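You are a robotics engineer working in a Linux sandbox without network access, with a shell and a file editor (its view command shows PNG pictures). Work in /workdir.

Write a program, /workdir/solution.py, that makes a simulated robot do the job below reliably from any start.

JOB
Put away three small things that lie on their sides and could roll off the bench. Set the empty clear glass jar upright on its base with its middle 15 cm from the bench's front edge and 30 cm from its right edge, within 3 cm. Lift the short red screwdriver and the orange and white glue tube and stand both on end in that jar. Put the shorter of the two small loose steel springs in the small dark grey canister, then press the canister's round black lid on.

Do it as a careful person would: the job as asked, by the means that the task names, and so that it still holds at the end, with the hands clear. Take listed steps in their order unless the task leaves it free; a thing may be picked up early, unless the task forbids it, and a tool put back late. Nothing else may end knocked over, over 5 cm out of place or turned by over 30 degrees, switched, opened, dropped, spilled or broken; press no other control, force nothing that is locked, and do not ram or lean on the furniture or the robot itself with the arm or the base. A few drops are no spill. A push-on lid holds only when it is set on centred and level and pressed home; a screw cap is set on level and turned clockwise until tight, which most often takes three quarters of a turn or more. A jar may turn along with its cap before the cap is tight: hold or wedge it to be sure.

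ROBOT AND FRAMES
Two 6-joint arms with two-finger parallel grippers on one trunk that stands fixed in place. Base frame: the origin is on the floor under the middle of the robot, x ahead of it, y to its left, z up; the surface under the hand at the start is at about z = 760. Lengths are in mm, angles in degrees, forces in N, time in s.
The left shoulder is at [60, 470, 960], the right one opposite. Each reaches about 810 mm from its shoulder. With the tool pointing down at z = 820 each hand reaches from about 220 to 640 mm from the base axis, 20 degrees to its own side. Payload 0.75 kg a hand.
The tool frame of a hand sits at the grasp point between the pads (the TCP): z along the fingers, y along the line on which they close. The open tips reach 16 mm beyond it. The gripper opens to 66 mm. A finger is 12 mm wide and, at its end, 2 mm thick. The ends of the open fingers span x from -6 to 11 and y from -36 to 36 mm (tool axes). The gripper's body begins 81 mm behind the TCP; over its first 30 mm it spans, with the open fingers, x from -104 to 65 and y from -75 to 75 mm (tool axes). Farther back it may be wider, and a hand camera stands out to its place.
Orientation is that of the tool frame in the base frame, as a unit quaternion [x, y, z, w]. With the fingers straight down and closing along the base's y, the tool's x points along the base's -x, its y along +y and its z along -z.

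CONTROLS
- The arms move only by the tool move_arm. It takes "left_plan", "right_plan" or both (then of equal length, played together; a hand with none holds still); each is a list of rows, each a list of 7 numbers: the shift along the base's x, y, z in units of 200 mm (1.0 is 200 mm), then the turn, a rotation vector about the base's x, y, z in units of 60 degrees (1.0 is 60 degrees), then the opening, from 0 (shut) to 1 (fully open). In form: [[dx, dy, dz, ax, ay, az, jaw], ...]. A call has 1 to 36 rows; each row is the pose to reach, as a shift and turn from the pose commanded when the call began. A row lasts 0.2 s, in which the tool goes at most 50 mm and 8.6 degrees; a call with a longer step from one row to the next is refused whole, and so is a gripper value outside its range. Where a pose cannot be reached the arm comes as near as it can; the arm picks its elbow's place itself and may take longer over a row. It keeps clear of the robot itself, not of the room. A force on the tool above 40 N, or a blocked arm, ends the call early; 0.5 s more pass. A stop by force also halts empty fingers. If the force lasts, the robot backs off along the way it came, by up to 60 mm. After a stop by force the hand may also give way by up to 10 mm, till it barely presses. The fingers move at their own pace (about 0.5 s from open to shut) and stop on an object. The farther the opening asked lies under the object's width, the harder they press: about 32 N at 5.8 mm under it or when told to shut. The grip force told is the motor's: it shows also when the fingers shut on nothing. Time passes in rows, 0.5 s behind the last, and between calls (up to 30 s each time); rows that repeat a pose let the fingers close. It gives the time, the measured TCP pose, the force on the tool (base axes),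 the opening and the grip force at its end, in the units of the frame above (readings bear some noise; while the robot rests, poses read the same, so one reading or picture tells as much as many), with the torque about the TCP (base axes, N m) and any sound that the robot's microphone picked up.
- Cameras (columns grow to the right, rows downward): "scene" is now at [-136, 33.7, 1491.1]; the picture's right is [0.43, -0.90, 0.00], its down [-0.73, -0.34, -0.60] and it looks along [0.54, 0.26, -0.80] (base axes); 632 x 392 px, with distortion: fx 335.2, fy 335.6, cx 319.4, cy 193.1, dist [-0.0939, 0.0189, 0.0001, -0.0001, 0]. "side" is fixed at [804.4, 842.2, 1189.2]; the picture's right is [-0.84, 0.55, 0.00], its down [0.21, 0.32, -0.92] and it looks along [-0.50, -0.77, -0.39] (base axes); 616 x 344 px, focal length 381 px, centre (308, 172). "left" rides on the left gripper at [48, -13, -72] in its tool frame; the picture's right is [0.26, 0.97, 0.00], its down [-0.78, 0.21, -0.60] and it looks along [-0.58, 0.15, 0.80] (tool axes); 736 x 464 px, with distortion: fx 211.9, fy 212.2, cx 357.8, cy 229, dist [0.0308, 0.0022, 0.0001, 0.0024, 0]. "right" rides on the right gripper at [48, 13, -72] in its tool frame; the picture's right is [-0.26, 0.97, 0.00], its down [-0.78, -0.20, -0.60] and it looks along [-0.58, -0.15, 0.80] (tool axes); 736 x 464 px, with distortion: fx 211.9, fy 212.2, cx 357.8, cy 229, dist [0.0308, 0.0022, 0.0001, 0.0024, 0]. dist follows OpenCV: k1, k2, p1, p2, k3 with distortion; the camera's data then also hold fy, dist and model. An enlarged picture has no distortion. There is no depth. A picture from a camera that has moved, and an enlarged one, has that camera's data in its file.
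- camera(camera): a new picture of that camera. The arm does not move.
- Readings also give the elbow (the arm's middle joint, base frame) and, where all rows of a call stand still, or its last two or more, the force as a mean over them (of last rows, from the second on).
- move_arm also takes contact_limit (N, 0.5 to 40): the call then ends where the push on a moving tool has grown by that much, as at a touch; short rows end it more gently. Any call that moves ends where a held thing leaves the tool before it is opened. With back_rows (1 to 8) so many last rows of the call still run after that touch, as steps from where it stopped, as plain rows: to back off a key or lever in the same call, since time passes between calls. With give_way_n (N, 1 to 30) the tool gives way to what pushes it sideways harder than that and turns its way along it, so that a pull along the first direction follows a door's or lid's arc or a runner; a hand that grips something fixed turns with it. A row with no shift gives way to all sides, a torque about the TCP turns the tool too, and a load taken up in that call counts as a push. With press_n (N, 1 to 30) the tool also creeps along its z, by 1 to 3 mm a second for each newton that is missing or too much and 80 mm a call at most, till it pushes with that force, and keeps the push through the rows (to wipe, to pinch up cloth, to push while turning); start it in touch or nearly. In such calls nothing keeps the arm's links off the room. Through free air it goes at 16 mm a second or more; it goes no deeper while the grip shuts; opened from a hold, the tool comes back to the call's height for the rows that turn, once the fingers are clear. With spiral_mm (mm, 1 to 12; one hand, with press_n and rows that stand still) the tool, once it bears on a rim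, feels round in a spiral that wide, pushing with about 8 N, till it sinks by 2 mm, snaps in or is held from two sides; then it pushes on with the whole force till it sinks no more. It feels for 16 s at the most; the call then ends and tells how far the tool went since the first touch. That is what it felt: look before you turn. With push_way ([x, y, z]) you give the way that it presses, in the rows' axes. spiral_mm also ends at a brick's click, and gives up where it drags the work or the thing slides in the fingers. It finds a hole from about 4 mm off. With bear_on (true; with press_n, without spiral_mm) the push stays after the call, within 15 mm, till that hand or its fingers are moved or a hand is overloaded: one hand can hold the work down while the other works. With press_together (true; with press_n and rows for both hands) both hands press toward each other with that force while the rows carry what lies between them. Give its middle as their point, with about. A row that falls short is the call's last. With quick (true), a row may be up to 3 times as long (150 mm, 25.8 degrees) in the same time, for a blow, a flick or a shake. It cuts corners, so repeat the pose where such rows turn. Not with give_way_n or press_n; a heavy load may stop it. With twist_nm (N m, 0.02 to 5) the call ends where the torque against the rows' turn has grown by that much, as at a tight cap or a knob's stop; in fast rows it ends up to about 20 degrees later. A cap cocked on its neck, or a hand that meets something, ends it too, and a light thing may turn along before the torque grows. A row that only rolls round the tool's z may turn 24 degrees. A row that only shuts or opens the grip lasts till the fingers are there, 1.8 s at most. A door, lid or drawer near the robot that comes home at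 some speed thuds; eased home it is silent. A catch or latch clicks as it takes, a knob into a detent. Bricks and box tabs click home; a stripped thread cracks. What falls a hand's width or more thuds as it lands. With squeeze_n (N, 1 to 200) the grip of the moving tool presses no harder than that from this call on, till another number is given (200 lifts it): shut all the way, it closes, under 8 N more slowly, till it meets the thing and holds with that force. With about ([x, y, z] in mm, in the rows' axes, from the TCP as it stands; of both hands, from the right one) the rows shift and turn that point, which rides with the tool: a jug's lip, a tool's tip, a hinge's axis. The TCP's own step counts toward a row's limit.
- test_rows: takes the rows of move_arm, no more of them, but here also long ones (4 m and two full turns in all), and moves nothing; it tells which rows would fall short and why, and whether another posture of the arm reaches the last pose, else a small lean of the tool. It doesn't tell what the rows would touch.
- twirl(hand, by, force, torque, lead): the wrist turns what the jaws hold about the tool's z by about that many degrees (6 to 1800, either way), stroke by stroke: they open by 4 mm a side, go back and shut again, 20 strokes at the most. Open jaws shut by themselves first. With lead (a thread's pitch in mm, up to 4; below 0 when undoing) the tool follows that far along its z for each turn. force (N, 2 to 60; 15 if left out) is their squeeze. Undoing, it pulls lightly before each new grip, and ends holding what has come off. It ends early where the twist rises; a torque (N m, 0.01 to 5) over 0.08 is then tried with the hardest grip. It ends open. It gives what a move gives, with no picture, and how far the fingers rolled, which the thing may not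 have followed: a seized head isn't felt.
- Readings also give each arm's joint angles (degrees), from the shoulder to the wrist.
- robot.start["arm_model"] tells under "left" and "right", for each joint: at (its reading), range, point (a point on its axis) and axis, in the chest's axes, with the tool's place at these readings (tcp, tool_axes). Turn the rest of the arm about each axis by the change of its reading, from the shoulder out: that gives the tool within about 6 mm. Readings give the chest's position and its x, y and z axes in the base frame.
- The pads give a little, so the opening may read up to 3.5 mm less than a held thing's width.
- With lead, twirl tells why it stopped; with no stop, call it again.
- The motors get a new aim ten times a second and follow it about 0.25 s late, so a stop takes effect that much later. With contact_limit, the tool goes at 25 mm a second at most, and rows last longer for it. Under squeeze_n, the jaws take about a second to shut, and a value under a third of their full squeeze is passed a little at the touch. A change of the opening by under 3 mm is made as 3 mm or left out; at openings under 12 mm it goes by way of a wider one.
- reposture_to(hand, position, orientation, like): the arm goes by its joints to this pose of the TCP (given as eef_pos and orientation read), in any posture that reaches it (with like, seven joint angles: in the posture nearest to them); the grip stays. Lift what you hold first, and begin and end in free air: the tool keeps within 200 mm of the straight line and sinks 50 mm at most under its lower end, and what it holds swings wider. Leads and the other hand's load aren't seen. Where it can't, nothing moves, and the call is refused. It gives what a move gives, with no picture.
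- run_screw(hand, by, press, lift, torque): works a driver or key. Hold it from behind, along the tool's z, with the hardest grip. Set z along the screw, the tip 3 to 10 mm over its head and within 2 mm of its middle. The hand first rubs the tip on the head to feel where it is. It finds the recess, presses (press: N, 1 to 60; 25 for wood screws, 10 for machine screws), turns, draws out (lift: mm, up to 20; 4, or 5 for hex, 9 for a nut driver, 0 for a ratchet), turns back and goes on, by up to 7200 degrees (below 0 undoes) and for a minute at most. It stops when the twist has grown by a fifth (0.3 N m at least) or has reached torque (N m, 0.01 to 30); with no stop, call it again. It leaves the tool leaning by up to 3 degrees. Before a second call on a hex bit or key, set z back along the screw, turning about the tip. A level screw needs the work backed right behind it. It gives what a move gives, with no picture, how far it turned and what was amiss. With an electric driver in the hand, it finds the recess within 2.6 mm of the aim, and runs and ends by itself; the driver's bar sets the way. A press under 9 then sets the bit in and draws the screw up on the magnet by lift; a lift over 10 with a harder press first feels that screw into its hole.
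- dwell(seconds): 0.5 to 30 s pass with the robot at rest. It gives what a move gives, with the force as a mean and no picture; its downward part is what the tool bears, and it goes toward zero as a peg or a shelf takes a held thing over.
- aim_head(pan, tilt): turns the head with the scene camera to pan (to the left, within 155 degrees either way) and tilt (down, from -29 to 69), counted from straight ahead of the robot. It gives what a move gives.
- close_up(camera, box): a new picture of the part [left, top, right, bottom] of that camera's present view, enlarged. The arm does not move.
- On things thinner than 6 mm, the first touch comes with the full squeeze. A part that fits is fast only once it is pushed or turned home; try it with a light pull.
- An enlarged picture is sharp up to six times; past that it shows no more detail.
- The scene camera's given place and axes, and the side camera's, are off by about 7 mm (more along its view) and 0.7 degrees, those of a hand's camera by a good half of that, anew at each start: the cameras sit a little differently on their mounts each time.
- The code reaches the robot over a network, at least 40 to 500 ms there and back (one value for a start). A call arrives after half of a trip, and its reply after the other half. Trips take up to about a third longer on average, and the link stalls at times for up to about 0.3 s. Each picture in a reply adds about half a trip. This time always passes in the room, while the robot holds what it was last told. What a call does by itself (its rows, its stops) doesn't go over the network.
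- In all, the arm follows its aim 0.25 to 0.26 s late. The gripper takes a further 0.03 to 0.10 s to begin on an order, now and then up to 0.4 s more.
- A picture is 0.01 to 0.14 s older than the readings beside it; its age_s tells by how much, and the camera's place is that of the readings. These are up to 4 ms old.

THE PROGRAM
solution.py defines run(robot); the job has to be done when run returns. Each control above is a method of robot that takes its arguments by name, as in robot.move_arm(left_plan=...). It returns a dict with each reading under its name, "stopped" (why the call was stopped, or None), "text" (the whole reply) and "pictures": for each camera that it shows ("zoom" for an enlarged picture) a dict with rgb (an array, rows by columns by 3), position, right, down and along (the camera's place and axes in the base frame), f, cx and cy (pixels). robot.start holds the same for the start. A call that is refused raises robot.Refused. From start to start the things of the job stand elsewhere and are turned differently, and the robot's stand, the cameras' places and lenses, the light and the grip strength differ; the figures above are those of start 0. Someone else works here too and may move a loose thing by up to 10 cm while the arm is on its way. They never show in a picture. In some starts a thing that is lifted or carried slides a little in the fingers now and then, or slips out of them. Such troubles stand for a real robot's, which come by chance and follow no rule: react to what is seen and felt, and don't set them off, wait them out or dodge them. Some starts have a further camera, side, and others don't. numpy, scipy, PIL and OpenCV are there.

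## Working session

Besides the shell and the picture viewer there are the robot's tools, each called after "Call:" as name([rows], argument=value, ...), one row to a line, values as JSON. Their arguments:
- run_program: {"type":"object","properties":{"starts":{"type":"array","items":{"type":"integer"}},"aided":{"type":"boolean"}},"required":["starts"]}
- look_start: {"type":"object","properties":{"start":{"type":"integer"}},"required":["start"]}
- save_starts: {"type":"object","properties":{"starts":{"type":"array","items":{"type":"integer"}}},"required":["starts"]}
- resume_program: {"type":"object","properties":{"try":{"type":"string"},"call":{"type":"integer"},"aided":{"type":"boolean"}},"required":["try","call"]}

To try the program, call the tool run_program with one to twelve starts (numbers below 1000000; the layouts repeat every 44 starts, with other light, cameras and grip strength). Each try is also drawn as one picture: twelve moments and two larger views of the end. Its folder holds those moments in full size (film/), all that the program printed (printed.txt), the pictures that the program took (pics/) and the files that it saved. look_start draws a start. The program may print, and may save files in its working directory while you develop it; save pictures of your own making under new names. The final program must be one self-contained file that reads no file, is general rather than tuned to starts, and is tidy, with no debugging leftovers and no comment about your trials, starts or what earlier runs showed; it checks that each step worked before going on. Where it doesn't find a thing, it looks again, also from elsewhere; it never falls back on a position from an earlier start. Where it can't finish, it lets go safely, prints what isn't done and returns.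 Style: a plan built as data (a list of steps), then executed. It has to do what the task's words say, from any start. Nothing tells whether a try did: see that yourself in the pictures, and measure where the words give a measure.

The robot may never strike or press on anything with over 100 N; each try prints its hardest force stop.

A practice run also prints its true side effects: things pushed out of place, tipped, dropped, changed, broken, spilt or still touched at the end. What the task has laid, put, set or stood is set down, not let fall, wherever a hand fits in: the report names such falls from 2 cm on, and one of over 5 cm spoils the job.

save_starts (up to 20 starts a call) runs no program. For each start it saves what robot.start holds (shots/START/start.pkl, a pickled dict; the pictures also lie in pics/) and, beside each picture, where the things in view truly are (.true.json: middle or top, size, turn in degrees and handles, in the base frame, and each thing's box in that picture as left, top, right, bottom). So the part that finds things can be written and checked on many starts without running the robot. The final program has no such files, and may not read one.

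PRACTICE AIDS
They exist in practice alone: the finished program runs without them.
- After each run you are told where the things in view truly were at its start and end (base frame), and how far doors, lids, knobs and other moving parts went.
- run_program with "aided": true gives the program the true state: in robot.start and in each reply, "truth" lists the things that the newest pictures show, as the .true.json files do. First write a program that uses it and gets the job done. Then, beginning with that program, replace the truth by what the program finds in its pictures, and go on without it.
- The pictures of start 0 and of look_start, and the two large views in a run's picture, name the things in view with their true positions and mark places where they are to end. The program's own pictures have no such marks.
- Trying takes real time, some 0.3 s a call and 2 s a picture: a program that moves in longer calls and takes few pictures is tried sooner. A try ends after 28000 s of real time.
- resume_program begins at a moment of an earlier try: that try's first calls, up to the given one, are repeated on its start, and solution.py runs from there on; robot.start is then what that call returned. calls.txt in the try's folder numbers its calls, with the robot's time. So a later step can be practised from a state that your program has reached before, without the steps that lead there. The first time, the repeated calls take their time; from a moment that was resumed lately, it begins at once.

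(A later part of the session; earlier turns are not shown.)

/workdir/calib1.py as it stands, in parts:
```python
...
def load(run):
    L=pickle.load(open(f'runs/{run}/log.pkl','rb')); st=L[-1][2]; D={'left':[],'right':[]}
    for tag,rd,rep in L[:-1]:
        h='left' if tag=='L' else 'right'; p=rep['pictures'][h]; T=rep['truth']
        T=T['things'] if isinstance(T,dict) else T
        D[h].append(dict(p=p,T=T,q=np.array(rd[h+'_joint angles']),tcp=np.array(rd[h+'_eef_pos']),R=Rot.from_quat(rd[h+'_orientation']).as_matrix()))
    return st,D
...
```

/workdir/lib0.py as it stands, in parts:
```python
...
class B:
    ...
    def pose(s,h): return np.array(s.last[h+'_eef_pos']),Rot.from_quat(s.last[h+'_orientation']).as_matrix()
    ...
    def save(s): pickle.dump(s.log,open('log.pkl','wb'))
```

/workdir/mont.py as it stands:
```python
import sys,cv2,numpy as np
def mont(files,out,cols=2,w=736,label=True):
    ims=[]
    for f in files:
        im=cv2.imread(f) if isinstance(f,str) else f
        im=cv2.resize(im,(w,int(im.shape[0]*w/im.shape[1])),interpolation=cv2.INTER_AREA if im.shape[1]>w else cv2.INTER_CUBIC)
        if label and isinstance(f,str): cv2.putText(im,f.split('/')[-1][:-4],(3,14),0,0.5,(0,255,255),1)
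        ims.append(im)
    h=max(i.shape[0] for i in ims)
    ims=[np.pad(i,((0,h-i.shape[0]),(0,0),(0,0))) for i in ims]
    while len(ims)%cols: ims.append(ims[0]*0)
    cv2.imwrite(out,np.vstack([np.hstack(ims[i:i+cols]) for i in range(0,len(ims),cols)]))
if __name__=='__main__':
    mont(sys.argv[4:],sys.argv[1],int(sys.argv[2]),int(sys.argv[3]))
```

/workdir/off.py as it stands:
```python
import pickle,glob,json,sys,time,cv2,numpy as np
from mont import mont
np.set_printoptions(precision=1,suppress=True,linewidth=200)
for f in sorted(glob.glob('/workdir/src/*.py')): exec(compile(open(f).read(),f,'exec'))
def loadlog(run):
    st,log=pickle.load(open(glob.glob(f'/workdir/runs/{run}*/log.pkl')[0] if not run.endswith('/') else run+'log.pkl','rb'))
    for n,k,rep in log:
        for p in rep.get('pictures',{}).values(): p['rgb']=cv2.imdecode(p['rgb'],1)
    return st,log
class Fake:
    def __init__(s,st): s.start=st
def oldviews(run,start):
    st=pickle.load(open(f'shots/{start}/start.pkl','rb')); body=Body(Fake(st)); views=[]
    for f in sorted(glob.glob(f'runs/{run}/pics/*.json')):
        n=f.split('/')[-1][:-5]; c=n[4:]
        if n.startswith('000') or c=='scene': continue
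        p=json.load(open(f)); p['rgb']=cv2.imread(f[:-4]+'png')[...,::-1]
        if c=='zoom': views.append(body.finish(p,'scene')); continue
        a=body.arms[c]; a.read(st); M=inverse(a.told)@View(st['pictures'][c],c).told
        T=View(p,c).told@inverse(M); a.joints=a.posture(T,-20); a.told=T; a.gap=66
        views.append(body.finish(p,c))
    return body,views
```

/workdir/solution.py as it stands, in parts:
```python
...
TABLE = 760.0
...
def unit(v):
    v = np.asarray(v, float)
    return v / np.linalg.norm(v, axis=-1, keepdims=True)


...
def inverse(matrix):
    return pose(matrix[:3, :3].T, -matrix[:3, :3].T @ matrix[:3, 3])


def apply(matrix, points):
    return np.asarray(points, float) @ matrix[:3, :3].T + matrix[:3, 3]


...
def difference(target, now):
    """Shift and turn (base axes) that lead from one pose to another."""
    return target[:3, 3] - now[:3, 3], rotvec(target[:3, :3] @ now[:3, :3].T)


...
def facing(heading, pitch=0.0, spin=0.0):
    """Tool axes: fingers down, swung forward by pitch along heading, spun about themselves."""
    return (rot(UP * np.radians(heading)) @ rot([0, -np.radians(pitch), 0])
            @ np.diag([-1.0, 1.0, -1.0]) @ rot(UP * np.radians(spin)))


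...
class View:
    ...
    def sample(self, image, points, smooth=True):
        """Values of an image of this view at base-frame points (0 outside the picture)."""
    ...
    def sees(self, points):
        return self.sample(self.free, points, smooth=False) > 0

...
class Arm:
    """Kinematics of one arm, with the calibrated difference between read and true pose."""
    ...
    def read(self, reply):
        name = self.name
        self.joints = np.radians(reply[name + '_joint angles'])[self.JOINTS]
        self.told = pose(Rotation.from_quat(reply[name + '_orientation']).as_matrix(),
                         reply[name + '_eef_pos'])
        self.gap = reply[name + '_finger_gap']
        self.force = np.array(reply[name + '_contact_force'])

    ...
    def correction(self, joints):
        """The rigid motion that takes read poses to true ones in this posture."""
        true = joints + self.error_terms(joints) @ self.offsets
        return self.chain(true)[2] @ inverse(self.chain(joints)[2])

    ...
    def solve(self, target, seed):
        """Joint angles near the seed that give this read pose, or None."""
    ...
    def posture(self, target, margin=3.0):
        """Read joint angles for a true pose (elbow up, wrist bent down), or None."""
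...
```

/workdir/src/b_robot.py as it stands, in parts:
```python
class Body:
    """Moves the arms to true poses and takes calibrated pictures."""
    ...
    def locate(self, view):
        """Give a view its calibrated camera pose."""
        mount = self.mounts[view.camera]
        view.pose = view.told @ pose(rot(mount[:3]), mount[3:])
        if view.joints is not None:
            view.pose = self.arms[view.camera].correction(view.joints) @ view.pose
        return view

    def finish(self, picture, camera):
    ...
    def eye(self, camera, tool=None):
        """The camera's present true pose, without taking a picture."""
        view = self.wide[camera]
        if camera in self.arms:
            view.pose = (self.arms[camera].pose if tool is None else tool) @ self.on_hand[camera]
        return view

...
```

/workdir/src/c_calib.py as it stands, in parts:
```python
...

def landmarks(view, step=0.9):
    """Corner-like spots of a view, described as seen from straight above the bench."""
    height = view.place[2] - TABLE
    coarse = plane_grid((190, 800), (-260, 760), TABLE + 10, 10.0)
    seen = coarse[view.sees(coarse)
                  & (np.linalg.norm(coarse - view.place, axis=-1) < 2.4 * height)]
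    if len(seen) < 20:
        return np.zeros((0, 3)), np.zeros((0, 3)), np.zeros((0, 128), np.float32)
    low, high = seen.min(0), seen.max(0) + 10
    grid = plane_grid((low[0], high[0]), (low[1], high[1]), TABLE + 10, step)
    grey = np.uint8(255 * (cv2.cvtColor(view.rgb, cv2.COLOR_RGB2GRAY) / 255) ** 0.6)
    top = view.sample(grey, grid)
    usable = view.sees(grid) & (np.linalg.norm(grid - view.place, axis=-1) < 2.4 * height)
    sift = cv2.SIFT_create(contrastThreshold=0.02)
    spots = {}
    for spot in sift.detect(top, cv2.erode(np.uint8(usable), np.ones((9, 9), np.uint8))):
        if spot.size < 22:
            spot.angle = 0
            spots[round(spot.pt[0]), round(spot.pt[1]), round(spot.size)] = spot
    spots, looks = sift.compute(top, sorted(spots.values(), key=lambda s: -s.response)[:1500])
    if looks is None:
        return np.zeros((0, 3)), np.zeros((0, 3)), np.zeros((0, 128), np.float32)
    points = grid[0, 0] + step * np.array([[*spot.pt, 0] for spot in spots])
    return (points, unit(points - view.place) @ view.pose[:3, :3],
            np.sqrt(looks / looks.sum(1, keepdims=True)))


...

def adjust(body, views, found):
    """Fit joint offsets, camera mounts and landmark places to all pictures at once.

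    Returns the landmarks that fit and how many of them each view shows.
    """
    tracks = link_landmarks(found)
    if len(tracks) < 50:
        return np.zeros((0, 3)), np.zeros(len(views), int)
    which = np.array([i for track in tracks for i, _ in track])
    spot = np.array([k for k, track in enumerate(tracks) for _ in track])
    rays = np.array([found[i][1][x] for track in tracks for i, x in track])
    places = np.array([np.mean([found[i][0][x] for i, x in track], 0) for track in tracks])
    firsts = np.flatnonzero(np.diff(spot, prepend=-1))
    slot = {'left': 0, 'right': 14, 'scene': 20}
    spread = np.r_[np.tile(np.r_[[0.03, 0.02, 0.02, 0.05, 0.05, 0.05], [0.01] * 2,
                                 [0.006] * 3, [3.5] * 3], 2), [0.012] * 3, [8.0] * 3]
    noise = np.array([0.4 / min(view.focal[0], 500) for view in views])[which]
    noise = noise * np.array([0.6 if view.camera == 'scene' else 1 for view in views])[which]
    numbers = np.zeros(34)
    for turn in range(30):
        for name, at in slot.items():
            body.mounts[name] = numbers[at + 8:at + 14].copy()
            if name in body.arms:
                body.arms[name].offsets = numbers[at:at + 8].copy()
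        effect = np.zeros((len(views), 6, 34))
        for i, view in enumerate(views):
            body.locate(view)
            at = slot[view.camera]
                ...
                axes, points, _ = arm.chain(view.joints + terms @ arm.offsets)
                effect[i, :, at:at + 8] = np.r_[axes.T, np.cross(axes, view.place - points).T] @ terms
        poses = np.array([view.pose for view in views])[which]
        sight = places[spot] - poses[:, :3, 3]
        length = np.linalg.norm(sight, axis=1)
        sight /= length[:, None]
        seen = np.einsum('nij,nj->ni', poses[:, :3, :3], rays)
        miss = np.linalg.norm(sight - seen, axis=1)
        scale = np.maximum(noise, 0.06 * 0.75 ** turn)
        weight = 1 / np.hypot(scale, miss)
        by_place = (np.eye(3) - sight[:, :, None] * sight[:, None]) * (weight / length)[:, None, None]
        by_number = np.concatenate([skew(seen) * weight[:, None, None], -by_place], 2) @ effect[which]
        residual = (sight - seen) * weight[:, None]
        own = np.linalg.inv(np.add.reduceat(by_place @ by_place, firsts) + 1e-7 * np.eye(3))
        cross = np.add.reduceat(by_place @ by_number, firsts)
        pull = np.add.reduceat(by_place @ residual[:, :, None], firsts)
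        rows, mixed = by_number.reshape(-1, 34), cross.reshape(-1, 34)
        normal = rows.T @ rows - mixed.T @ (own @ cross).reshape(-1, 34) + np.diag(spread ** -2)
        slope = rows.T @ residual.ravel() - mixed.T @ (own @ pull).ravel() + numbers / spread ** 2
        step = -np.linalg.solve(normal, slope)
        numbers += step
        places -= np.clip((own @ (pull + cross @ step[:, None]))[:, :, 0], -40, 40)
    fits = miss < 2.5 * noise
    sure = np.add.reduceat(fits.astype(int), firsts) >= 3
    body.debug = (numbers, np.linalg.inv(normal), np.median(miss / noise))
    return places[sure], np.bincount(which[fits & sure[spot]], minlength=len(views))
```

Call:
run_program(starts=[3,10], aided=true)

```text
start 3: the program ran to its end; ended at 213 s after 119 calls; force stops 0; side effects: none; picture: runs/010_start3/film.png
truly, at the start (base frame, mm): glass jar middle [424.0, -38.0, 792.0], turned 104.0 degrees; workbench end top [300.0, 0.0, 760.0], turned -90.0 degrees; short screwdriver middle [582.0, 403.0, 770.0], turned -99.0 degrees; glue tube middle [585.0, 439.0, 767.0], turned 23.0 degrees; short spring middle [586.0, 304.0, 764.0], turned -69.0 degrees; canister middle [277.0, 23.0, 784.0], turned 60.0 degrees; soldering iron middle [409.0, 295.0, 837.0], turned 28.0 degrees; canister lid middle [320.0, -110.0, 763.0], turned -90.0 degrees; lid middle [542.0, -59.0, 824.0], turned -155.0 degrees; handle rest middle [289.0, 230.0, 808.0], turned -152.0 degrees; flux jar middle [542.0, -59.0, 794.0], turned -155.0 degrees; drilling block middle [566.0, 31.0, 802.0], turned -152.0 degrees; cloth tape middle [479.0, 146.0, 784.0], turned -90.0 degrees; slip-joint pliers middle [405.0, 272.0, 768.0], turned -155.0 degrees; slip-joint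 pliers handle middle [395.0, 246.0, 768.0], turned to 0.0 degrees (shut 0.0, open 28.0); insulating tape middle [393.0, 408.0, 786.0], turned -90.0 degrees
truly, at the end (base frame, mm): glass jar middle [424.0, -38.0, 792.0], turned 104.0 degrees; workbench end top [300.0, 0.0, 760.0], turned -90.0 degrees; short screwdriver middle [582.0, 403.0, 770.0], turned -99.0 degrees; glue tube middle [585.0, 439.0, 767.0], turned 23.0 degrees; short spring middle [586.0, 304.0, 764.0], turned -69.0 degrees; canister middle [277.0, 23.0, 784.0], turned 60.0 degrees; cloth tape middle [479.0, 146.0, 784.0], turned -90.0 degrees; drilling block middle [566.0, 31.0, 802.0], turned -152.0 degrees; lid middle [542.0, -59.0, 824.0], turned -155.0 degrees; flux jar middle [542.0, -59.0, 794.0], turned -155.0 degrees; canister lid middle [320.0, -110.0, 763.0], turned -90.0 degrees; long spring middle [506.0, 217.0, 764.0], turned -55.0 degrees; slip-joint pliers handle middle [395.0, 246.0, 768.0], turned to 0.0 degrees (shut 0.0, open 28.0); soldering iron middle [409.0, 295.0, 837.0], turned 28.0 degrees; handle rest middle [289.0, 230.0, 808.0], turned -152.0 degrees; slip-joint pliers middle [405.0, 272.0, 768.0], turned -155.0 degrees
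truly, parts that move: slip-joint pliers handle turns from 0 (shut) to 28 (open) degrees: 0 at the start, 0 to 0 on the way, 0 at the end; long-nose pliers handle turns from 0 (shut) to 28 (open) degrees: -0 at the start, -0 to -0 on the way, -0 at the end; sixth tuner key turns from 0 (shut) to 360 (open) degrees: -0 at the start, -0 to -0 on the way, -0 at the end; fifth tuner key turns from 0 (shut) to 360 (open) degrees: -0 at the start, -0 to -0 on the way, -0 at the end; fourth tuner key turns from 0 (shut) to 360 (open) degrees: -0 at the start, -0 to -0 on the way, -0 at the end; third tuner key turns from 0 (shut) to 360 (open) degrees: -0 at the start, -0 to -0 on the way, -0 at the end; second tuner key turns from 0 (shut) to 360 (open) degrees: -0 at the start, -0 to -0 on the way, -0 at the end
skip right (420, 90, 1050) (100, 35, -40)
skip right (420, 90, 1050) (20, 35, 60)
real s 103

start 10: the program ran to its end; ended at 204 s after 119 calls; force stops 1, the hardest at 40 N; side effects: none; picture: runs/010_start10/film.png
truly, at the start (base frame, mm): glass jar middle [463.0, -57.0, 792.0], turned -93.0 degrees; workbench end top [300.0, 0.0, 760.0], turned -90.0 degrees; short screwdriver middle [582.0, 403.0, 770.0], turned -99.0 degrees; glue tube middle [585.0, 439.0, 767.0], turned 23.0 degrees; short spring middle [586.0, 305.0, 764.0], turned -69.0 degrees; canister middle [358.0, 35.0, 784.0], turned 70.0 degrees; soldering iron middle [409.0, 295.0, 837.0], turned 28.0 degrees; handle rest middle [289.0, 230.0, 808.0], turned -152.0 degrees; slip-joint pliers middle [405.0, 272.0, 768.0], turned -155.0 degrees; slip-joint pliers handle middle [395.0, 246.0, 768.0], turned to 0.0 degrees (shut 0.0, open 28.0); canister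 lid middle [320.0, -110.0, 763.0], turned -90.0 degrees; insulating tape middle [393.0, 408.0, 786.0], turned -90.0 degrees; insulating tape middle [402.0, 395.0, 768.0], turned -90.0 degrees; cloth tape middle [479.0, 146.0, 784.0], turned -90.0 degrees; tape scrap middle [447.0, 382.0, 766.0], turned -90.0 degrees; long spring middle [506.0, 217.0, 764.0], turned -55.0 degrees
truly, at the end (base frame, mm): glass jar middle [463.0, -57.0, 792.0], turned -93.0 degrees; workbench end top [300.0, 0.0, 760.0], turned -90.0 degrees; short screwdriver middle [582.0, 403.0, 770.0], turned -99.0 degrees; glue tube middle [585.0, 439.0, 767.0], turned 23.0 degrees; short spring middle [586.0, 305.0, 764.0], turned -69.0 degrees; canister middle [358.0, 35.0, 784.0], turned 70.0 degrees; cloth tape middle [479.0, 146.0, 784.0], turned -90.0 degrees; drilling block middle [566.0, 32.0, 802.0], turned -152.0 degrees; lid middle [542.0, -59.0, 824.0], turned -155.0 degrees; flux jar middle [542.0, -59.0, 794.0], turned -155.0 degrees; long spring middle [506.0, 217.0, 764.0], turned -55.0 degrees; slip-joint pliers handle middle [395.0, 246.0, 768.0], turned to 0.0 degrees (shut 0.0, open 28.0); canister lid middle [320.0, -110.0, 763.0], turned -90.0 degrees; soldering iron middle [409.0, 295.0, 837.0], turned 28.0 degrees; handle rest middle [289.0, 230.0, 808.0], turned -152.0 degrees; slip-joint pliers middle [405.0, 272.0, 768.0], turned -155.0 degrees
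truly, parts that move: slip-joint pliers handle turns from 0 (shut) to 28 (open) degrees: 0 at the start, 0 to 0 on the way, 0 at the end; long-nose pliers handle turns from 0 (shut) to 28 (open) degrees: -0 at the start, -0 to -0 on the way, -0 at the end; sixth tuner key turns from 0 (shut) to 360 (open) degrees: -0 at the start, -0 to -0 on the way, -0 at the end; fifth tuner key turns from 0 (shut) to 360 (open) degrees: -0 at the start, -0 to -0 on the way, -0 at the end; fourth tuner key turns from 0 (shut) to 360 (open) degrees: -0 at the start, -0 to -0 on the way, -0 at the end; third tuner key turns from 0 (shut) to 360 (open) degrees: -0 at the start, -0 to -0 on the way, -0 at the end; second tuner key turns from 0 (shut) to 360 (open) degrees: -0 at the start, -0 to -0 on the way, -0 at the end
skip right (420, 90, 1050) (100, 35, -40)
skip right (420, 90, 1050) (20, 35, 60)
real s 101
```

```bash
cd /workdir; cat > t2.py <<'E'
from off import *
st,log=loadlog('010_start10')
for i,(n,k,rep) in enumerate(log):
    if rep.get('stopped'):
        h='left' if 'left_plan' in k else 'right'; rows=np.array(k[h+'_plan'])
        print(i,h,rep['stopped'],rep[h+'_eef_pos'],rep[h+'_joint angles'],rep[h+'_contact_force'],len(rows),rows[-1,:3]*200,rows[-1,3:6]*60)
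        for m in log[i-2:i+3]:
            if m[0]=='move_arm': print('  ',m[2]['t'],m[2][h+'_eef_pos'],m[2][h+'_joint angles'])
F=np.array([np.linalg.norm(rep[('left' if 'left_plan' in k else 'right')+'_contact_force']) for n,k,rep in log if n=='move_arm']); print(F.round())
print(np.diff([rep['t'] for n,k,rep in log if n=='move_arm']).round(1)[:50],[len(list(k.values())[0]) for n,k,rep in log if n=='move_arm'][1:50])
for run in ['010_start3','010_start10']:
    st,log=loadlog(run); a=Arm('left',st); fr=pickle.load(open(f'runs/{run}/fr.pkl','rb')); pq=None
    for C,T,q,f in fr[:16]:
        qc=a.solve(C,q); qt=a.solve(T,q)
        if pq is not None: print('dcmd',np.degrees(qc-pq[0]).round(1),'moved',np.degrees(qt-pq[1]).round(1),'lag',np.degrees(qc-qt).round(2).tolist(),(C-T)[:3,3])
        pq=qc,qt
E
python3 t2.py
```

```text
102 left stopped in row 2 (left hand): the force on the tool passed its limit at 40 N (the readings are from after the stop); the commanded pose is now the measured one [429.5, 34.7, 890.5] [48.9, 55.1, 0.0, 33.6, 2.2, 94.0, -2.6] [-12.6, 14.6, -3.9] 2 [-2.9  0.8 -8.5] [-0.3 -0.  -0.9]
   182.1 [430.7, 29.3, 925.9] [49.2, 56.3, 0.0, 24.4, 2.2, 100.1, -2.2]
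   183.3 [433.4, 30.3, 919.6] [48.9, 56.2, 0.0, 25.8, 2.2, 98.8, -2.2]
   184.8 [429.5, 34.7, 890.5] [48.9, 55.1, 0.0, 33.6, 2.2, 94.0, -2.6]
   186.1 [430.3, 34.3, 890.4] [48.9, 55.1, 0.0, 33.6, 2.0, 93.7, -2.8]
   187.3 [427.3, 40.9, 872.7] [48.9, 54.2, 0.0, 38.7, 1.4, 90.8, -2.2]
[14.  7. 17.  9.  7. 23. 20. 20. 25. 17. 19. 13. 25. 20. 24. 21. 22. 20. 20. 20.  9. 19. 18. 12. 21. 11. 29.  7. 12. 29. 31. 23. 25.  7. 24.  4. 18. 13. 22. 24. 20. 22. 19. 10.  6. 26. 25. 19. 25.
 17. 14. 25.  9. 14. 24. 29. 28. 29.  6. 11. 32. 15. 20. 17. 39. 16. 33. 13. 25. 34.  3. 36. 24. 27. 30. 31. 35. 16. 14.]
[2.3 4.  4.2 7.  2.2 2.9 5.8 4.  3.1 2.4 5.8 2.8 3.8 6.4 5.1 2.4 3.4 3.  6.4 5.6 2.3 2.2 3.4 3.2 6.4 5.5 5.8 3.6 2.4 3.2 2.5 2.2 4.2 6.4 4.8 4.2 5.1 3.4 1.2 1.1 1.2 1.2 1.2 1.1 1.2 1.2 1.1 1.2 1.2
 1.2] [8, 3, 15, 29, 5, 8, 23, 14, 10, 6, 23, 8, 13, 26, 20, 6, 11, 9, 26, 20, 8, 5, 11, 10, 26, 22, 23, 12, 6, 10, 7, 5, 15, 26, 17, 15, 18, 13, 2, 2, 2, 2, 2, 2, 2, 2, 2, 2, 2]
dcmd [-0.1  0.1  0.   0.3 -0.4 -1.5] moved [-0.   0.2 -0.1  0.3 -0.1 -1.1] lag [0.14, 0.65, -1.4, -0.39, 0.48, -0.04] [ 2.6 -3.2  1.3]
dcmd [-0.   0.2 -0.3  0.3  0.   0.5] moved [-0.   0.3 -0.2  0.3  0.   0.1] lag [0.14, 0.61, -1.47, -0.4, 0.48, 0.42] [ 2.9 -3.5  1.9]
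dcmd [-0.9 -1.8  4.5  0.3 -2.2 -1. ] moved [-0.9 -0.   3.8  0.4 -2.3 -0.6] lag [0.11, -1.16, -0.82, -0.47, 0.59, 0.04] [ 2.7 -2.3 14.4]
dcmd [ 1.2  0.4  0.2  0.3 -1.1  1. ] moved [ 1.  -0.1  0.4  0.2 -1.4  0.4] lag [0.33, -0.64, -1.05, -0.44, 0.89, 0.67] [ 0.6 -3.2 10.9]
dcmd [-0.3 -0.2  0.2  0.2 -0.3  0.1] moved [-0.   0.1  0.1  0.3 -0.1  0. ] lag [0.09, -0.93, -0.96, -0.58, 0.65, 0.78] [ 3.2 -2.3 13.1]
dcmd [-0.4  3.9 -9.9 -0.2  6.5 -0.3] moved [-0.3  2.  -8.7 -0.1  5.8  0. ] lag [-0.01, 0.97, -2.22, -0.67, 1.34, 0.45] [ 4.5 -1.8  2.4]
dcmd [-0.6 -0.  -1.  -0.3  1.8 -1.2] moved [-0.6  0.1 -0.9 -0.3  1.7 -0.9] lag [-0.02, 0.82, -2.3, -0.66, 1.36, 0.09] [ 4.8 -1.9  4.2]
dcmd [-0.2  0.2  0.4  0.1 -0.2 -0.9] moved [-0.3  0.4 -0.4  0.1  0.5 -0.8] lag [0.05, 0.62, -1.46, -0.6, 0.71, -0.02] [ 3.4 -1.5  1.8]
dcmd [ 0.4  0.5 -0.7 -0.8  0.8  0.7] moved [ 0.1  0.1  0.  -0.8  0.1  0.3] lag [0.3, 1.09, -2.24, -0.67, 1.36, 0.44] [ 2.1 -3.4  1.4]
dcmd [-0.4 -1.2  1.9  0.8 -1.7 -0.2] moved [-0.   0.1  0.8  0.5 -0.8  0.1] lag [-0.04, -0.21, -1.07, -0.36, 0.53, 0.18] [ 3.2 -1.4  7.4]
dcmd [-0.2 -0.1 -0.8  0.2  0.1  0.3] moved [-0.3 -0.1 -0.2  0.3 -0.1  0.2] lag [0.09, -0.25, -1.72, -0.49, 0.78, 0.26] [ 3.8 -3.3 11.1]
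dcmd [-0.  -0.8  1.5 -0.3 -1.2 -0.7] moved [-0.   0.   0.5 -0.4 -0.7 -0.3] lag [0.11, -1.11, -0.75, -0.47, 0.34, -0.11] [ 2.5 -2.1 14.1]
dcmd [-1.3 -0.3 -2.   1.   2.6 -1.6] moved [-1.2  0.1 -0.7  1.   1.9 -1.6] lag [-0.01, -1.47, -2.02, -0.43, 1.08, -0.03] [ 5.2 -3.6 23.8]
dcmd [-0.2  1.6 -2.4 -0.3  1.3 -0.4] moved [-0.2 -0.2 -2.5 -0.   1.5 -0.5] lag [-0.0, 0.27, -1.91, -0.75, 0.87, 0.09] [ 5.  -1.8  7.3]
dcmd [ 0.4  0.4 -0.8 -0.4  0.8 -0.2] moved [-0.   0.1 -0.6 -0.4  0.6 -0.1] lag [0.39, 0.56, -2.08, -0.83, 1.09, 0.02] [ 2.3 -3.7  5.5]
dcmd [-0.1  0.1  0.   0.3 -0.4 -1.5] moved [ 0.   0.1 -0.1  0.3 -0.3 -1.1] lag [0.25, 0.54, -1.16, -0.49, 0.39, 0.19] [ 1.7 -3.   1. ]
dcmd [-0.   0.2 -0.3  0.3  0.   0.5] moved [-0.   0.3 -0.3  0.2  0.1  0.3] lag [0.27, 0.45, -1.14, -0.4, 0.32, 0.44] [ 1.5 -3.6  1.7]
dcmd [-0.9 -1.8  4.5  0.3 -2.2 -1. ] moved [-0.9 -0.1  3.6  0.3 -2.1 -0.9] lag [0.18, -1.26, -0.26, -0.41, 0.23, 0.33] [ 1.2 -1.7 12.5]
dcmd [ 1.2  0.4  0.2  0.3 -1.1  1. ] moved [ 0.9  0.  -0.   0.3 -0.5  0.6] lag [0.44, -0.86, -0.09, -0.42, -0.36, 0.75] [-0.3 -3.7  8.1]
dcmd [-0.3 -0.2  0.2  0.2 -0.3  0.1] moved [ 0.  -0.  -0.   0.2 -0.1  0.2] lag [0.19, -1.04, 0.1, -0.46, -0.6, 0.69] [ 1.8 -2.4  8.8]
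dcmd [-0.4  3.9 -9.9 -0.2  6.5 -0.3] moved [-0.3  2.2 -8.6 -0.   5.3  0.1] lag [0.14, 0.63, -1.26, -0.61, 0.56, 0.31] [ 2.5 -1.8  0.6]
dcmd [-0.6 -0.  -1.  -0.3  1.8 -1.2] moved [-0.6  0.1 -1.1 -0.3  2.  -0.9] lag [0.13, 0.51, -1.11, -0.6, 0.32, 0.0] [ 2.7 -1.9  0.9]
dcmd [-0.2  0.2  0.5  0.1 -0.2 -0.9] moved [-0.2  0.2  0.1 -0.  -0.  -1.2] lag [0.18, 0.52, -0.77, -0.44, 0.17, 0.32] [ 1.4 -1.8 -0.8]
dcmd [ 0.4  0.5 -0.7 -0.8  0.8  0.7] moved [ 0.2  0.4 -0.4 -0.5  0.5  0.4] lag [0.4, 0.61, -1.15, -0.81, 0.44, 0.7] [ 1.1 -2.8  0.2]
dcmd [-0.4 -1.2  1.9  0.8 -1.7 -0.2] moved [-0.2  0.1  0.8  0.6 -0.9  0.2] lag [0.21, -0.72, -0.02, -0.6, -0.29, 0.35] [ 1.2 -1.3  6.6]
dcmd [-0.2 -0.1 -0.8  0.2  0.1  0.3] moved [-0.1  0.  -0.  -0.2 -0.4  0.2] lag [0.08, -0.87, -0.84, -0.22, 0.28, 0.45] [ 2.2 -2.7 12.4]
dcmd [-0.  -0.8  1.5 -0.3 -1.2 -0.7] moved [-0.2  0.   0.7  0.2 -0.9 -0.8] lag [0.25, -1.72, -0.12, -0.71, 0.04, 0.48] [ 1.4 -1.5 16.5]
dcmd [-1.3 -0.3 -2.   1.   2.6 -1.6] moved [-1.2 -0.1 -1.   0.8  2.1 -1.2] lag [0.17, -1.94, -1.1, -0.47, 0.53, 0.13] [ 3.  -3.3 23.5]
dcmd [-0.2  1.6 -2.4 -0.3  1.3 -0.4] moved [-0.1 -0.  -2.  -0.2  1.1 -0.5] lag [0.11, -0.38, -1.42, -0.62, 0.72, 0.19] [ 3.2 -2.  10.8]
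dcmd [ 0.4  0.4 -0.8 -0.4  0.8 -0.2] moved [ 0.1  0.1 -1.2 -0.4  1.1 -0. ] lag [0.37, -0.08, -0.97, -0.66, 0.42, 0.06] [ 0.8 -2.6  5.7]
```

```bash
cd /workdir; cat >> off.py <<'E'
def replay(run):
    """body + list of (call index, view) for every picture of a logged run"""
    st,log=loadlog(run); body=Body(Fake(st)); views=[]
    for i,(n,k,rep) in enumerate(log):
        if 'left_eef_pos' in rep:
            for a in body.arms.values(): a.read(rep)
        for c,p in rep.get('pictures',{}).items():
            if k['camera']=='side': continue
            v=body.finish(p,k['camera']); v.zoom=c=='zoom'; v.index=i; v.truth={t['name']:t for t in rep.get('truth') or []}
            if v.joints is not None: v.tool_told=body.arms[v.camera].told; v.gap=body.arms[v.camera].gap
            views.append(v)
    return body,views
def old006(run):
    L=pickle.load(open(f'runs/{run}/log.pkl','rb')); st=L[-1][2]; body=Body(Fake(st)); views=[]
    for tag,rd,rep in L[:-1]:
        for a in body.arms.values(): a.read(rd)
        h='left' if tag=='L' else 'right'; views.append(body.finish(rep['pictures'][h],h))
    return body,views
WORK=[('left',pose(facing(0),[582,403,775])),('left',pose(facing(-50,-30),[360,100,830])),('left',pose(facing(-50),[290,20,820])),('right',pose(facing(50),[320,-110,775])),('right',pose(facing(60),[290,20,820])),('right',pose(facing(60,30),[360,100,820]))]
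def setnum(body,x):
    for name,at in {'left':0,'right':14,'scene':20}.items():
        body.mounts[name]=x[at+8:at+14].copy()
        if name in body.arms: body.arms[name].offsets=x[at:at+8].copy()
def workposes(body,x):
    out=[]
    for h,T in WORK:
        setnum(body,x*0); q=body.arms[h].posture(T); setnum(body,x); out.append(body.arms[h].correction(q)@T)
    return out
def compare(body,x,ref):
    A,B=workposes(body,x),workposes(body,ref); d=[difference(a,b) for a,b in zip(A,B)]
    return 'pos '+str(np.array([np.linalg.norm(s) for s,_ in d]))+' z '+str(np.array([s[2] for s,_ in d]))+' rot '+str(np.array([np.degrees(np.linalg.norm(t)) for _,t in d]).round(2).tolist())+' mount '+str((x-ref)[11:14])+str((x-ref)[25:28])
E
cat > t3.py <<'E'
from off import *
for s in (3,10):
    body,views=replay(f'010_start{s}'); views=[v for v in views if (v.camera=='scene')==v.zoom]
    found=[landmarks(v) for v in views]; t=time.time()
    X,n=adjust(body,views,found); x=body.debug[0].copy(); print(s,n,round(body.debug[2],2),time.time()-t)
    h=np.histogram(X[:,2],np.arange(754,768,1.0))[0]; print(h)
    b2,v2=old006(f'006_start{s}'); f2=[landmarks(v) for v in v2]
    X2,n2=adjust(b2,v2,f2); x2=b2.debug[0].copy(); print('006 only',np.median(n2),np.histogram(X2[:,2],np.arange(754,768,1.0))[0])
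    X3,n3=adjust(body,views+v2,found+f2); ref=body.debug[0].copy(); print('all',np.median(n3),np.histogram(X3[:,2],np.arange(754,768,1.0))[0])
    print(compare(body,x,ref)); print(compare(body,x2,ref))
    for at in (0,14): print(np.degrees(ref[at:at+11]).round(2).tolist(),ref[at+11:at+14])
    print(np.degrees(ref[28:31]),ref[31:])
    np.save(f'ref{s}.npy',ref)
E
time python3 t3.py
```

```text
3 [ 23 104  76  33  88 101  98  77 138 180 141 146 157  69  99 224 121 150 105  54  50  45   7  23   9  29   7  72  65  45  66  20  16  55  30   0] 0.55 9.43607211112976
[ 3  3  2  7  9  6 13 19 25 20 21 25 26]
006 only 112.0 [ 7  6  6 14 18 27 24 29 43 56 48 37 42]
all 114.0 [ 4  6 13 16 25 40 37 48 64 56 64 46 62]
pos [1.2 1.  1.1 0.9 0.8 0.7] z [-0.9 -0.8 -0.8 -0.5 -0.6 -0.5] rot [0.26, 0.27, 0.27, 0.05, 0.05, 0.06] mount [ 0.1  0.2 -0.3][0.  0.4 0.1]
pos [0.5 0.5 0.5 1.2 1.3 1.2] z [0.5 0.4 0.5 1.  1.1 1.1] rot [0.06, 0.06, 0.06, 0.08, 0.07, 0.09] mount [-0.  -0.   0.1][ 0.2 -0.6  0.4]
[0.91, 0.09, 0.23, -2.2, -1.45, 5.17, -0.08, 0.03, -0.12, 0.18, -0.17] [ 0.1  3.9 -2.1]
[-0.09, -0.5, 0.25, 0.03, -0.69, 0.1, 0.12, 0.08, -0.11, -0.14, -0.06] [ 0.1  1.4 -0.9]
[-0.4 -0.2  0.1] [-6.  -5.2  1.3]
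10 [  3  89  84  60  91  73  95  65 107 137 106  81 106  51  67 130  61  77  48  24  71  60  27  28  25  42  23 108  73  57 101  32  21  54  42   8] 0.59 7.817064523696899
[ 5  4 13 16 16 19 17 23 18 16 24 20 15]
006 only 70.0 [16 13 24 31 23 31 41 30 37 34 42 40 38]
all 87.0 [21 22 37 36 44 44 59 53 54 50 67 49 63]
pos [1.1 0.9 1.  3.5 3.1 3. ] z [-0.5 -0.5 -0.5 -3.5 -2.9 -2.6] rot [0.11, 0.17, 0.11, 0.63, 0.48, 0.45] mount [-0.3  0.3 -0.2][-0.   1.3 -2.2]
pos [0.3 0.3 0.3 6.2 5.4 5.2] z [-0.1 -0.1 -0.1  6.2  5.2  4.9] rot [0.06, 0.06, 0.05, 0.79, 0.46, 0.3] mount [ 0.  -0.   0.1][-0.2 -4.8  4.4]
[-2.49, 0.27, -0.02, 4.34, -0.24, -2.94, 0.0, 0.14, -0.19, -0.02, 0.23] [ 2.2 -1.9 -2.7]
[0.53, -0.38, 0.09, 1.25, -4.92, 1.94, 0.06, 0.71, -0.26, -0.27, 0.35] [ 0.4  7.4 -1.8]
[-0.9 -0.5 -0.4] [ 20.1 -10.2   5.8]
real	4m4.353s
user	7m36.039s
sys	0m3.934s
```

```bash
cd /workdir; python3 - <<'E'
s=open('src/c_calib.py').read()
a=s.index('def landmarks'); b=s.index('def adjust')
new='''def below(u, v):
    """Directions of a stereographic map of everything under a camera."""
    r2 = u * u + v * v
    return np.stack([2 * u, 2 * v, r2 - 1], -1) / (1 + r2)[..., None]


def landmarks(view):
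    """Distinct spots of a view: their rays (camera axes) and their upright SIFT descriptions."""
    step = 0.5 / view.focal[0]
    u, v = np.meshgrid(*[np.arange(-0.9, 0.9, 0.01)] * 2)
    seen = view.sees(view.place + 1000 * below(u, v))
    u, v = np.meshgrid(np.arange(u[seen].min(), u[seen].max(), step),
                       np.arange(v[seen].min(), v[seen].max(), step))
    points = view.place + 1000 * below(u, v)
    grey = view.sample(cv2.cvtColor(view.rgb, cv2.COLOR_RGB2GRAY), points)
    usable = cv2.erode(np.uint8(view.sees(points)), np.ones((7, 7), np.uint8))
    sift = cv2.SIFT_create(contrastThreshold=CT)
    spots = {}
    for spot in sift.detect(grey, usable):
        if spot.size < 14:
            spot.angle = 0
            spots[round(spot.pt[0]), round(spot.pt[1]), round(spot.size)] = spot
    spots, looks = sift.compute(grey, sorted(spots.values(), key=lambda s: -s.response)[:1200])
    if looks is None:
        return np.zeros((0, 3)), np.zeros((0, 128), np.float32)
    at = (np.array([spot.pt for spot in spots]) - 0.25) * step + [u[0, 0], v[0, 0]]
    return below(*at.T) @ view.pose[:3, :3], np.sqrt(looks / looks.sum(1, keepdims=True))


def link_landmarks(views, found, slack):
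    """Lists of (view, landmark) that show the same spot; slack is the angle that a ray may miss."""
    pairs = []
    for i, j in itertools.combinations(range(len(views)), 2):
        (rays_a, looks_a), (rays_b, looks_b) = found[i], found[j]
        if min(len(rays_a), len(rays_b)) < 20:
            continue
        a, b = (np.float32(rays @ view.pose[:3, :3].T)
                for rays, view in ((rays_a, views[i]), (rays_b, views[j])))
        base = np.float32(unit(views[j].place - views[i].place))
        across = unit(np.cross(base, a)).astype(np.float32) @ b.T
        fits = ((np.abs(across) < slack) & (a @ b.T > MAXANG)
                & ((a @ base)[:, None] - (b @ base)[None] > -slack))
        alike = np.where(fits, looks_a @ looks_b.T, 0)
        rows, best = np.arange(len(alike)), alike.argmax(1)
        first, mutual = alike[rows, best], alike.argmax(0)[best] == rows
        alike[rows, best] = 0
        good = mutual & (first > SIM) & (1 - first < 0.55 * (1 - alike.max(1)))
        rows, best = rows[good], best[good]
        if len(rows) < 12:
            continue
        if slack > 0.05:
            u, v = rays_a[rows], rays_b[best]
            _, agree = cv2.findEssentialMat(u[:, :2] / u[:, 2:], v[:, :2] / v[:, 2:], np.eye(3),
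                                            cv2.RANSAC, 0.99, 0.003, 300)
            if agree is None or agree.sum() < 11:
                continue
            rows, best = rows[agree.ravel() > 0], best[agree.ravel() > 0]
        pairs += [(-first[x], (i, x), (j, y)) for x, y in zip(rows, best)]
    tracks = {}
    for _, one, other in sorted(pairs):
        a, b = (tracks.setdefault(key, dict([key])) for key in (one, other))
        if not a.keys() & b.keys():
            a.update(b)
            tracks.update({key: a for key in b.items()})
    return [list(t.items()) for t in {id(t): t for t in tracks.values()}.values() if len(t) >= MINV]


CT=0.015; MAXANG=0.75; SIM=0.92; MINV=3
'''
s=s[:a]+new+s[b:]
s=s.replace("def adjust(body, views, found):","def adjust(body, views, found, slack, numbers):")
s=s.replace("tracks = link_landmarks(found)","tracks = link_landmarks(views, found, slack)")
s=s.replace("found[i][1][x] for track","found[i][0][x] for track")
s=s.replace("""    places = np.array([np.mean([found[i][0][x] for i, x in track], 0) for track in tracks])
    firsts = np.flatnonzero(np.diff(spot, prepend=-1))
""","""    firsts = np.flatnonzero(np.diff(spot, prepend=-1))
    poses = np.array([view.pose for view in views])[which]
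    seen = np.einsum('nij,nj->ni', poses[:, :3, :3], rays)
    range_ = np.minimum((poses[:, 2, 3] - TABLE - 20) / np.maximum(-seen[:, 2], 0.1), 1500)
    places = (np.add.reduceat(poses[:, :3, 3] + seen * range_[:, None], firsts)
              / np.bincount(spot)[:, None])
""")
s=s.replace("    numbers = np.zeros(34)\n    for turn in range(30):","    numbers = numbers.copy()\n    for turn in range(20):")
s=s.replace("0.06 * 0.75 ** turn","0.3 * slack * 0.7 ** turn").replace("[0.01] * 2","[0.002] * 2")
s=s.replace("places -= np.clip((own @ (pull + cross @ step[:, None]))[:, :, 0], -40, 40)","""move = (own @ (pull + cross @ step[:, None]))[:, :, 0]
        places -= move / np.maximum(1, 3 * np.linalg.norm(move, axis=1) / length[firsts])[:, None]""")
open('src/c_calib.py','w').write(s)
E
cat > t3.py <<'E'
from off import *
import off
def solve(body,views,found,tag):
    t=time.time(); x=np.zeros(34); setnum(body,x); [body.locate(v) for v in views]; xs=[]
    for slack in (0.2,0.008):
        X,n=adjust(body,views,found,slack,x); x=body.debug[0].copy(); xs.append(x)
        print(tag,slack,'n',np.median(n[[v.camera=='left' for v in views]]),np.median(n[[v.camera=='right' for v in views]]),n[:2],round(body.debug[2],2),round(time.time()-t),np.histogram(X[:,2],np.arange(756,766,1.0))[0])
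    return xs
for s in (3,10):
    body,views=replay(f'010_start{s}'); views=[v for v in views if (v.camera=='scene')==v.zoom]
    t=time.time(); found=[landmarks(v) for v in views]; print('feat',time.time()-t,np.mean([len(f[0]) for f in found]))
    x=solve(body,views,found,'010')
    b2,v2=old006(f'006_start{s}'); v2=v2[::2]; f2=[landmarks(v) for v in v2]
    x2=solve(b2,v2,f2,'006')
    ref=solve(body,views+v2,found+f2,'all')[1]
    for y in x+x2: print(compare(body,y,ref))
    for at in (0,14): print(np.degrees(ref[at:at+11]).round(2).tolist(),ref[at+11:at+14])
    print(np.degrees(ref[28:31]),ref[31:])
    np.save(f'ref{s}.npy',ref)
E
export OMP_NUM_THREADS=1; time python3 t3.py
```

```text
feat 3.0683302879333496 472.8333333333333
010 0.2 n 98.5 96.5 [ 7 87] 0.58 2 [ 5  3  4  9  6 19 21 19 15]
010 0.008 n 111.0 109.5 [ 0 96] 0.63 3 [ 5  5  8  8  6 22 22 30 13]
006 0.2 n 87.0 74.0 [77 95] 0.53 1 [ 2  4  5  9  8 11 12 14 13]
006 0.008 n 101.0 83.0 [ 87 105] 0.57 2 [ 4  3  6 10  9 16 11 17 12]
all 0.2 n 144.0 121.0 [  7 125] 0.69 6 [11  8 12 21 21 26 38 39 28]
all 0.008 n 158.0 131.0 [  5 148] 0.76 9 [10 14 21 16 30 31 54 50 30]
pos [0.4 0.4 0.4 0.2 0.1 0.2] z [ 0.2  0.2  0.2 -0.2 -0.1 -0.1] rot [0.03, 0.06, 0.04, 0.12, 0.11, 0.12] mount [-0.  -0.1  0.3][-0.  -0.1 -0.3]
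pos [0.6 0.5 0.5 0.2 0.2 0.3] z [ 0.2  0.2  0.2 -0.   0.   0.1] rot [0.04, 0.07, 0.04, 0.13, 0.12, 0.13] mount [-0.1 -0.1  0.2][ 0.1 -0.1 -0.2]
pos [0.5 0.5 0.5 0.8 0.6 0.6] z [-0.4 -0.4 -0.4  0.4  0.2  0.1] rot [0.05, 0.05, 0.05, 0.04, 0.06, 0.05] mount [ 0.1  0.1 -0. ][ 0.2 -0.3  0.7]
pos [0.2 0.2 0.2 0.3 0.4 0.5] z [-0.1 -0.1 -0.1 -0.1 -0.3 -0.4] rot [0.03, 0.03, 0.03, 0.04, 0.06, 0.04] mount [ 0.2  0.1 -0.1][0.2 0.2 0.4]
[0.86, -0.02, 0.38, -2.21, -1.44, 5.31, -0.03, -0.1, -0.12, 0.1, -0.05] [ 0.1  4.  -2.2]
[-0.07, -0.3, 0.25, 0.02, -0.65, 0.07, 0.06, -0.05, -0.07, -0.16, -0.03] [ 0.1  2.  -1.2]
[-0.3 -0.3  0. ] [-5.  -3.8  1.6]
feat 2.429328680038452 523.2777777777778
010 0.2 n 105.5 102.0 [ 0 74] 0.64 2 [ 6 11 12 12 17 18 25 19 19]
010 0.008 n 123.5 118.5 [ 0 87] 0.71 3 [ 8 14 14 13 28 29 28 18 24]
006 0.2 n 70.0 33.0 [112  92] 0.69 2 [ 5  5 14 17 14 14 14 11 15]
006 0.008 n 81.5 40.0 [135 109] 0.7 3 [14 11 15 14 23 17 13 15 17]
all 0.2 n 134.5 109.0 [ 4 99] 0.83 7 [19 23 22 34 33 36 49 35 29]
all 0.008 n 155.5 122.0 [  9 117] 0.9 11 [22 31 32 38 43 46 46 45 33]
pos [0.8 0.6 0.8 0.7 0.7 0.7] z [-0.4 -0.4 -0.4 -0.5 -0.5 -0.5] rot [0.09, 0.09, 0.09, 0.49, 0.48, 0.5] mount [-0.   0.4 -0.1][-0.3  0.1 -0.3]
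pos [0.7 0.6 0.7 0.8 0.8 0.8] z [-0.5 -0.4 -0.5 -0.7 -0.7 -0.7] rot [0.08, 0.08, 0.07, 0.51, 0.5, 0.52] mount [-0.1  0.5 -0. ][-0.3  0.2 -0.3]
pos [1.6 1.5 1.6 1.  1.2 1.5] z [-1.2 -1.2 -1.2  0.2  0.4  0.6] rot [0.27, 0.26, 0.28, 0.45, 0.44, 0.44] mount [0.2 0.  0.1][-1.1 -0.9  1.5]
pos [1.7 1.5 1.6 1.  1.3 1.6] z [-1.  -1.  -1.   0.3  0.5  0.6] rot [0.3, 0.29, 0.3, 0.41, 0.4, 0.4] mount [ 0.3 -0.   0.2][-1.  -0.7  1.3]
[-2.49, -0.27, 0.45, 4.35, -0.23, -3.2, 0.13, -0.1, -0.2, 0.16, 0.03] [ 1.8 -1.9 -2.8]
[0.58, -0.14, 0.54, 1.26, -4.71, 1.73, 0.05, -0.11, -0.35, -0.37, 0.53] [ 0.3  7.9 -3.4]
[-0.9 -0.3 -0.5] [17.3 -9.3  3.4]/workdir/src/a_core.py:32: RuntimeWarning: invalid value encountered in divide
  return v / np.linalg.norm(v, axis=-1, keepdims=True)

real	0m43.842s
user	0m43.504s
sys	0m2.203s
```

```bash
cd /workdir; cat > t4.py <<'E'
from off import *
ims=[]
for s in (3,10):
    body,views=replay(f'010_start{s}'); setnum(body,np.load(f'ref{s}.npy'))
    for v in views:
        if v.zoom and v.camera!='scene':
            body.locate(v); a=body.arms[v.camera]; T=a.correction(v.joints)@v.tool_told
            S=12; row=[]
            for y0 in(-33,33):
                y,x=np.meshgrid(np.arange(-10,10,1/S)+y0,np.arange(13,-13,-1/S)); im=v.sample(v.rgb[...,::-1].copy(),apply(T,np.stack([x,y,x*0+16],-1)))
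                im=(255*(im/255.)**0.5).astype(np.uint8)
                for k in range(-10,11,5): cv2.line(im,(0,(13-k)*S),(999,(13-k)*S),(0,0,255) if k==0 else (0,200,0),1)
                cv2.line(im,(10*S,0),(10*S,999),(0,0,255),1); row.append(im)
            ims.append(np.hstack(row)); print(v.camera,v.gap,apply(inverse(T),v.place))
mont(ims,'v/m.png',2,480)
E
python3 t4.py
```

```text
left 66.0 [ 46.2 -11.7 -76.6]
right 66.0 [ 46.9  12.2 -73.7]
left 66.1 [ 52.  -12.5 -73.6]
right 66.1 [ 46.4  13.2 -77.5]
```

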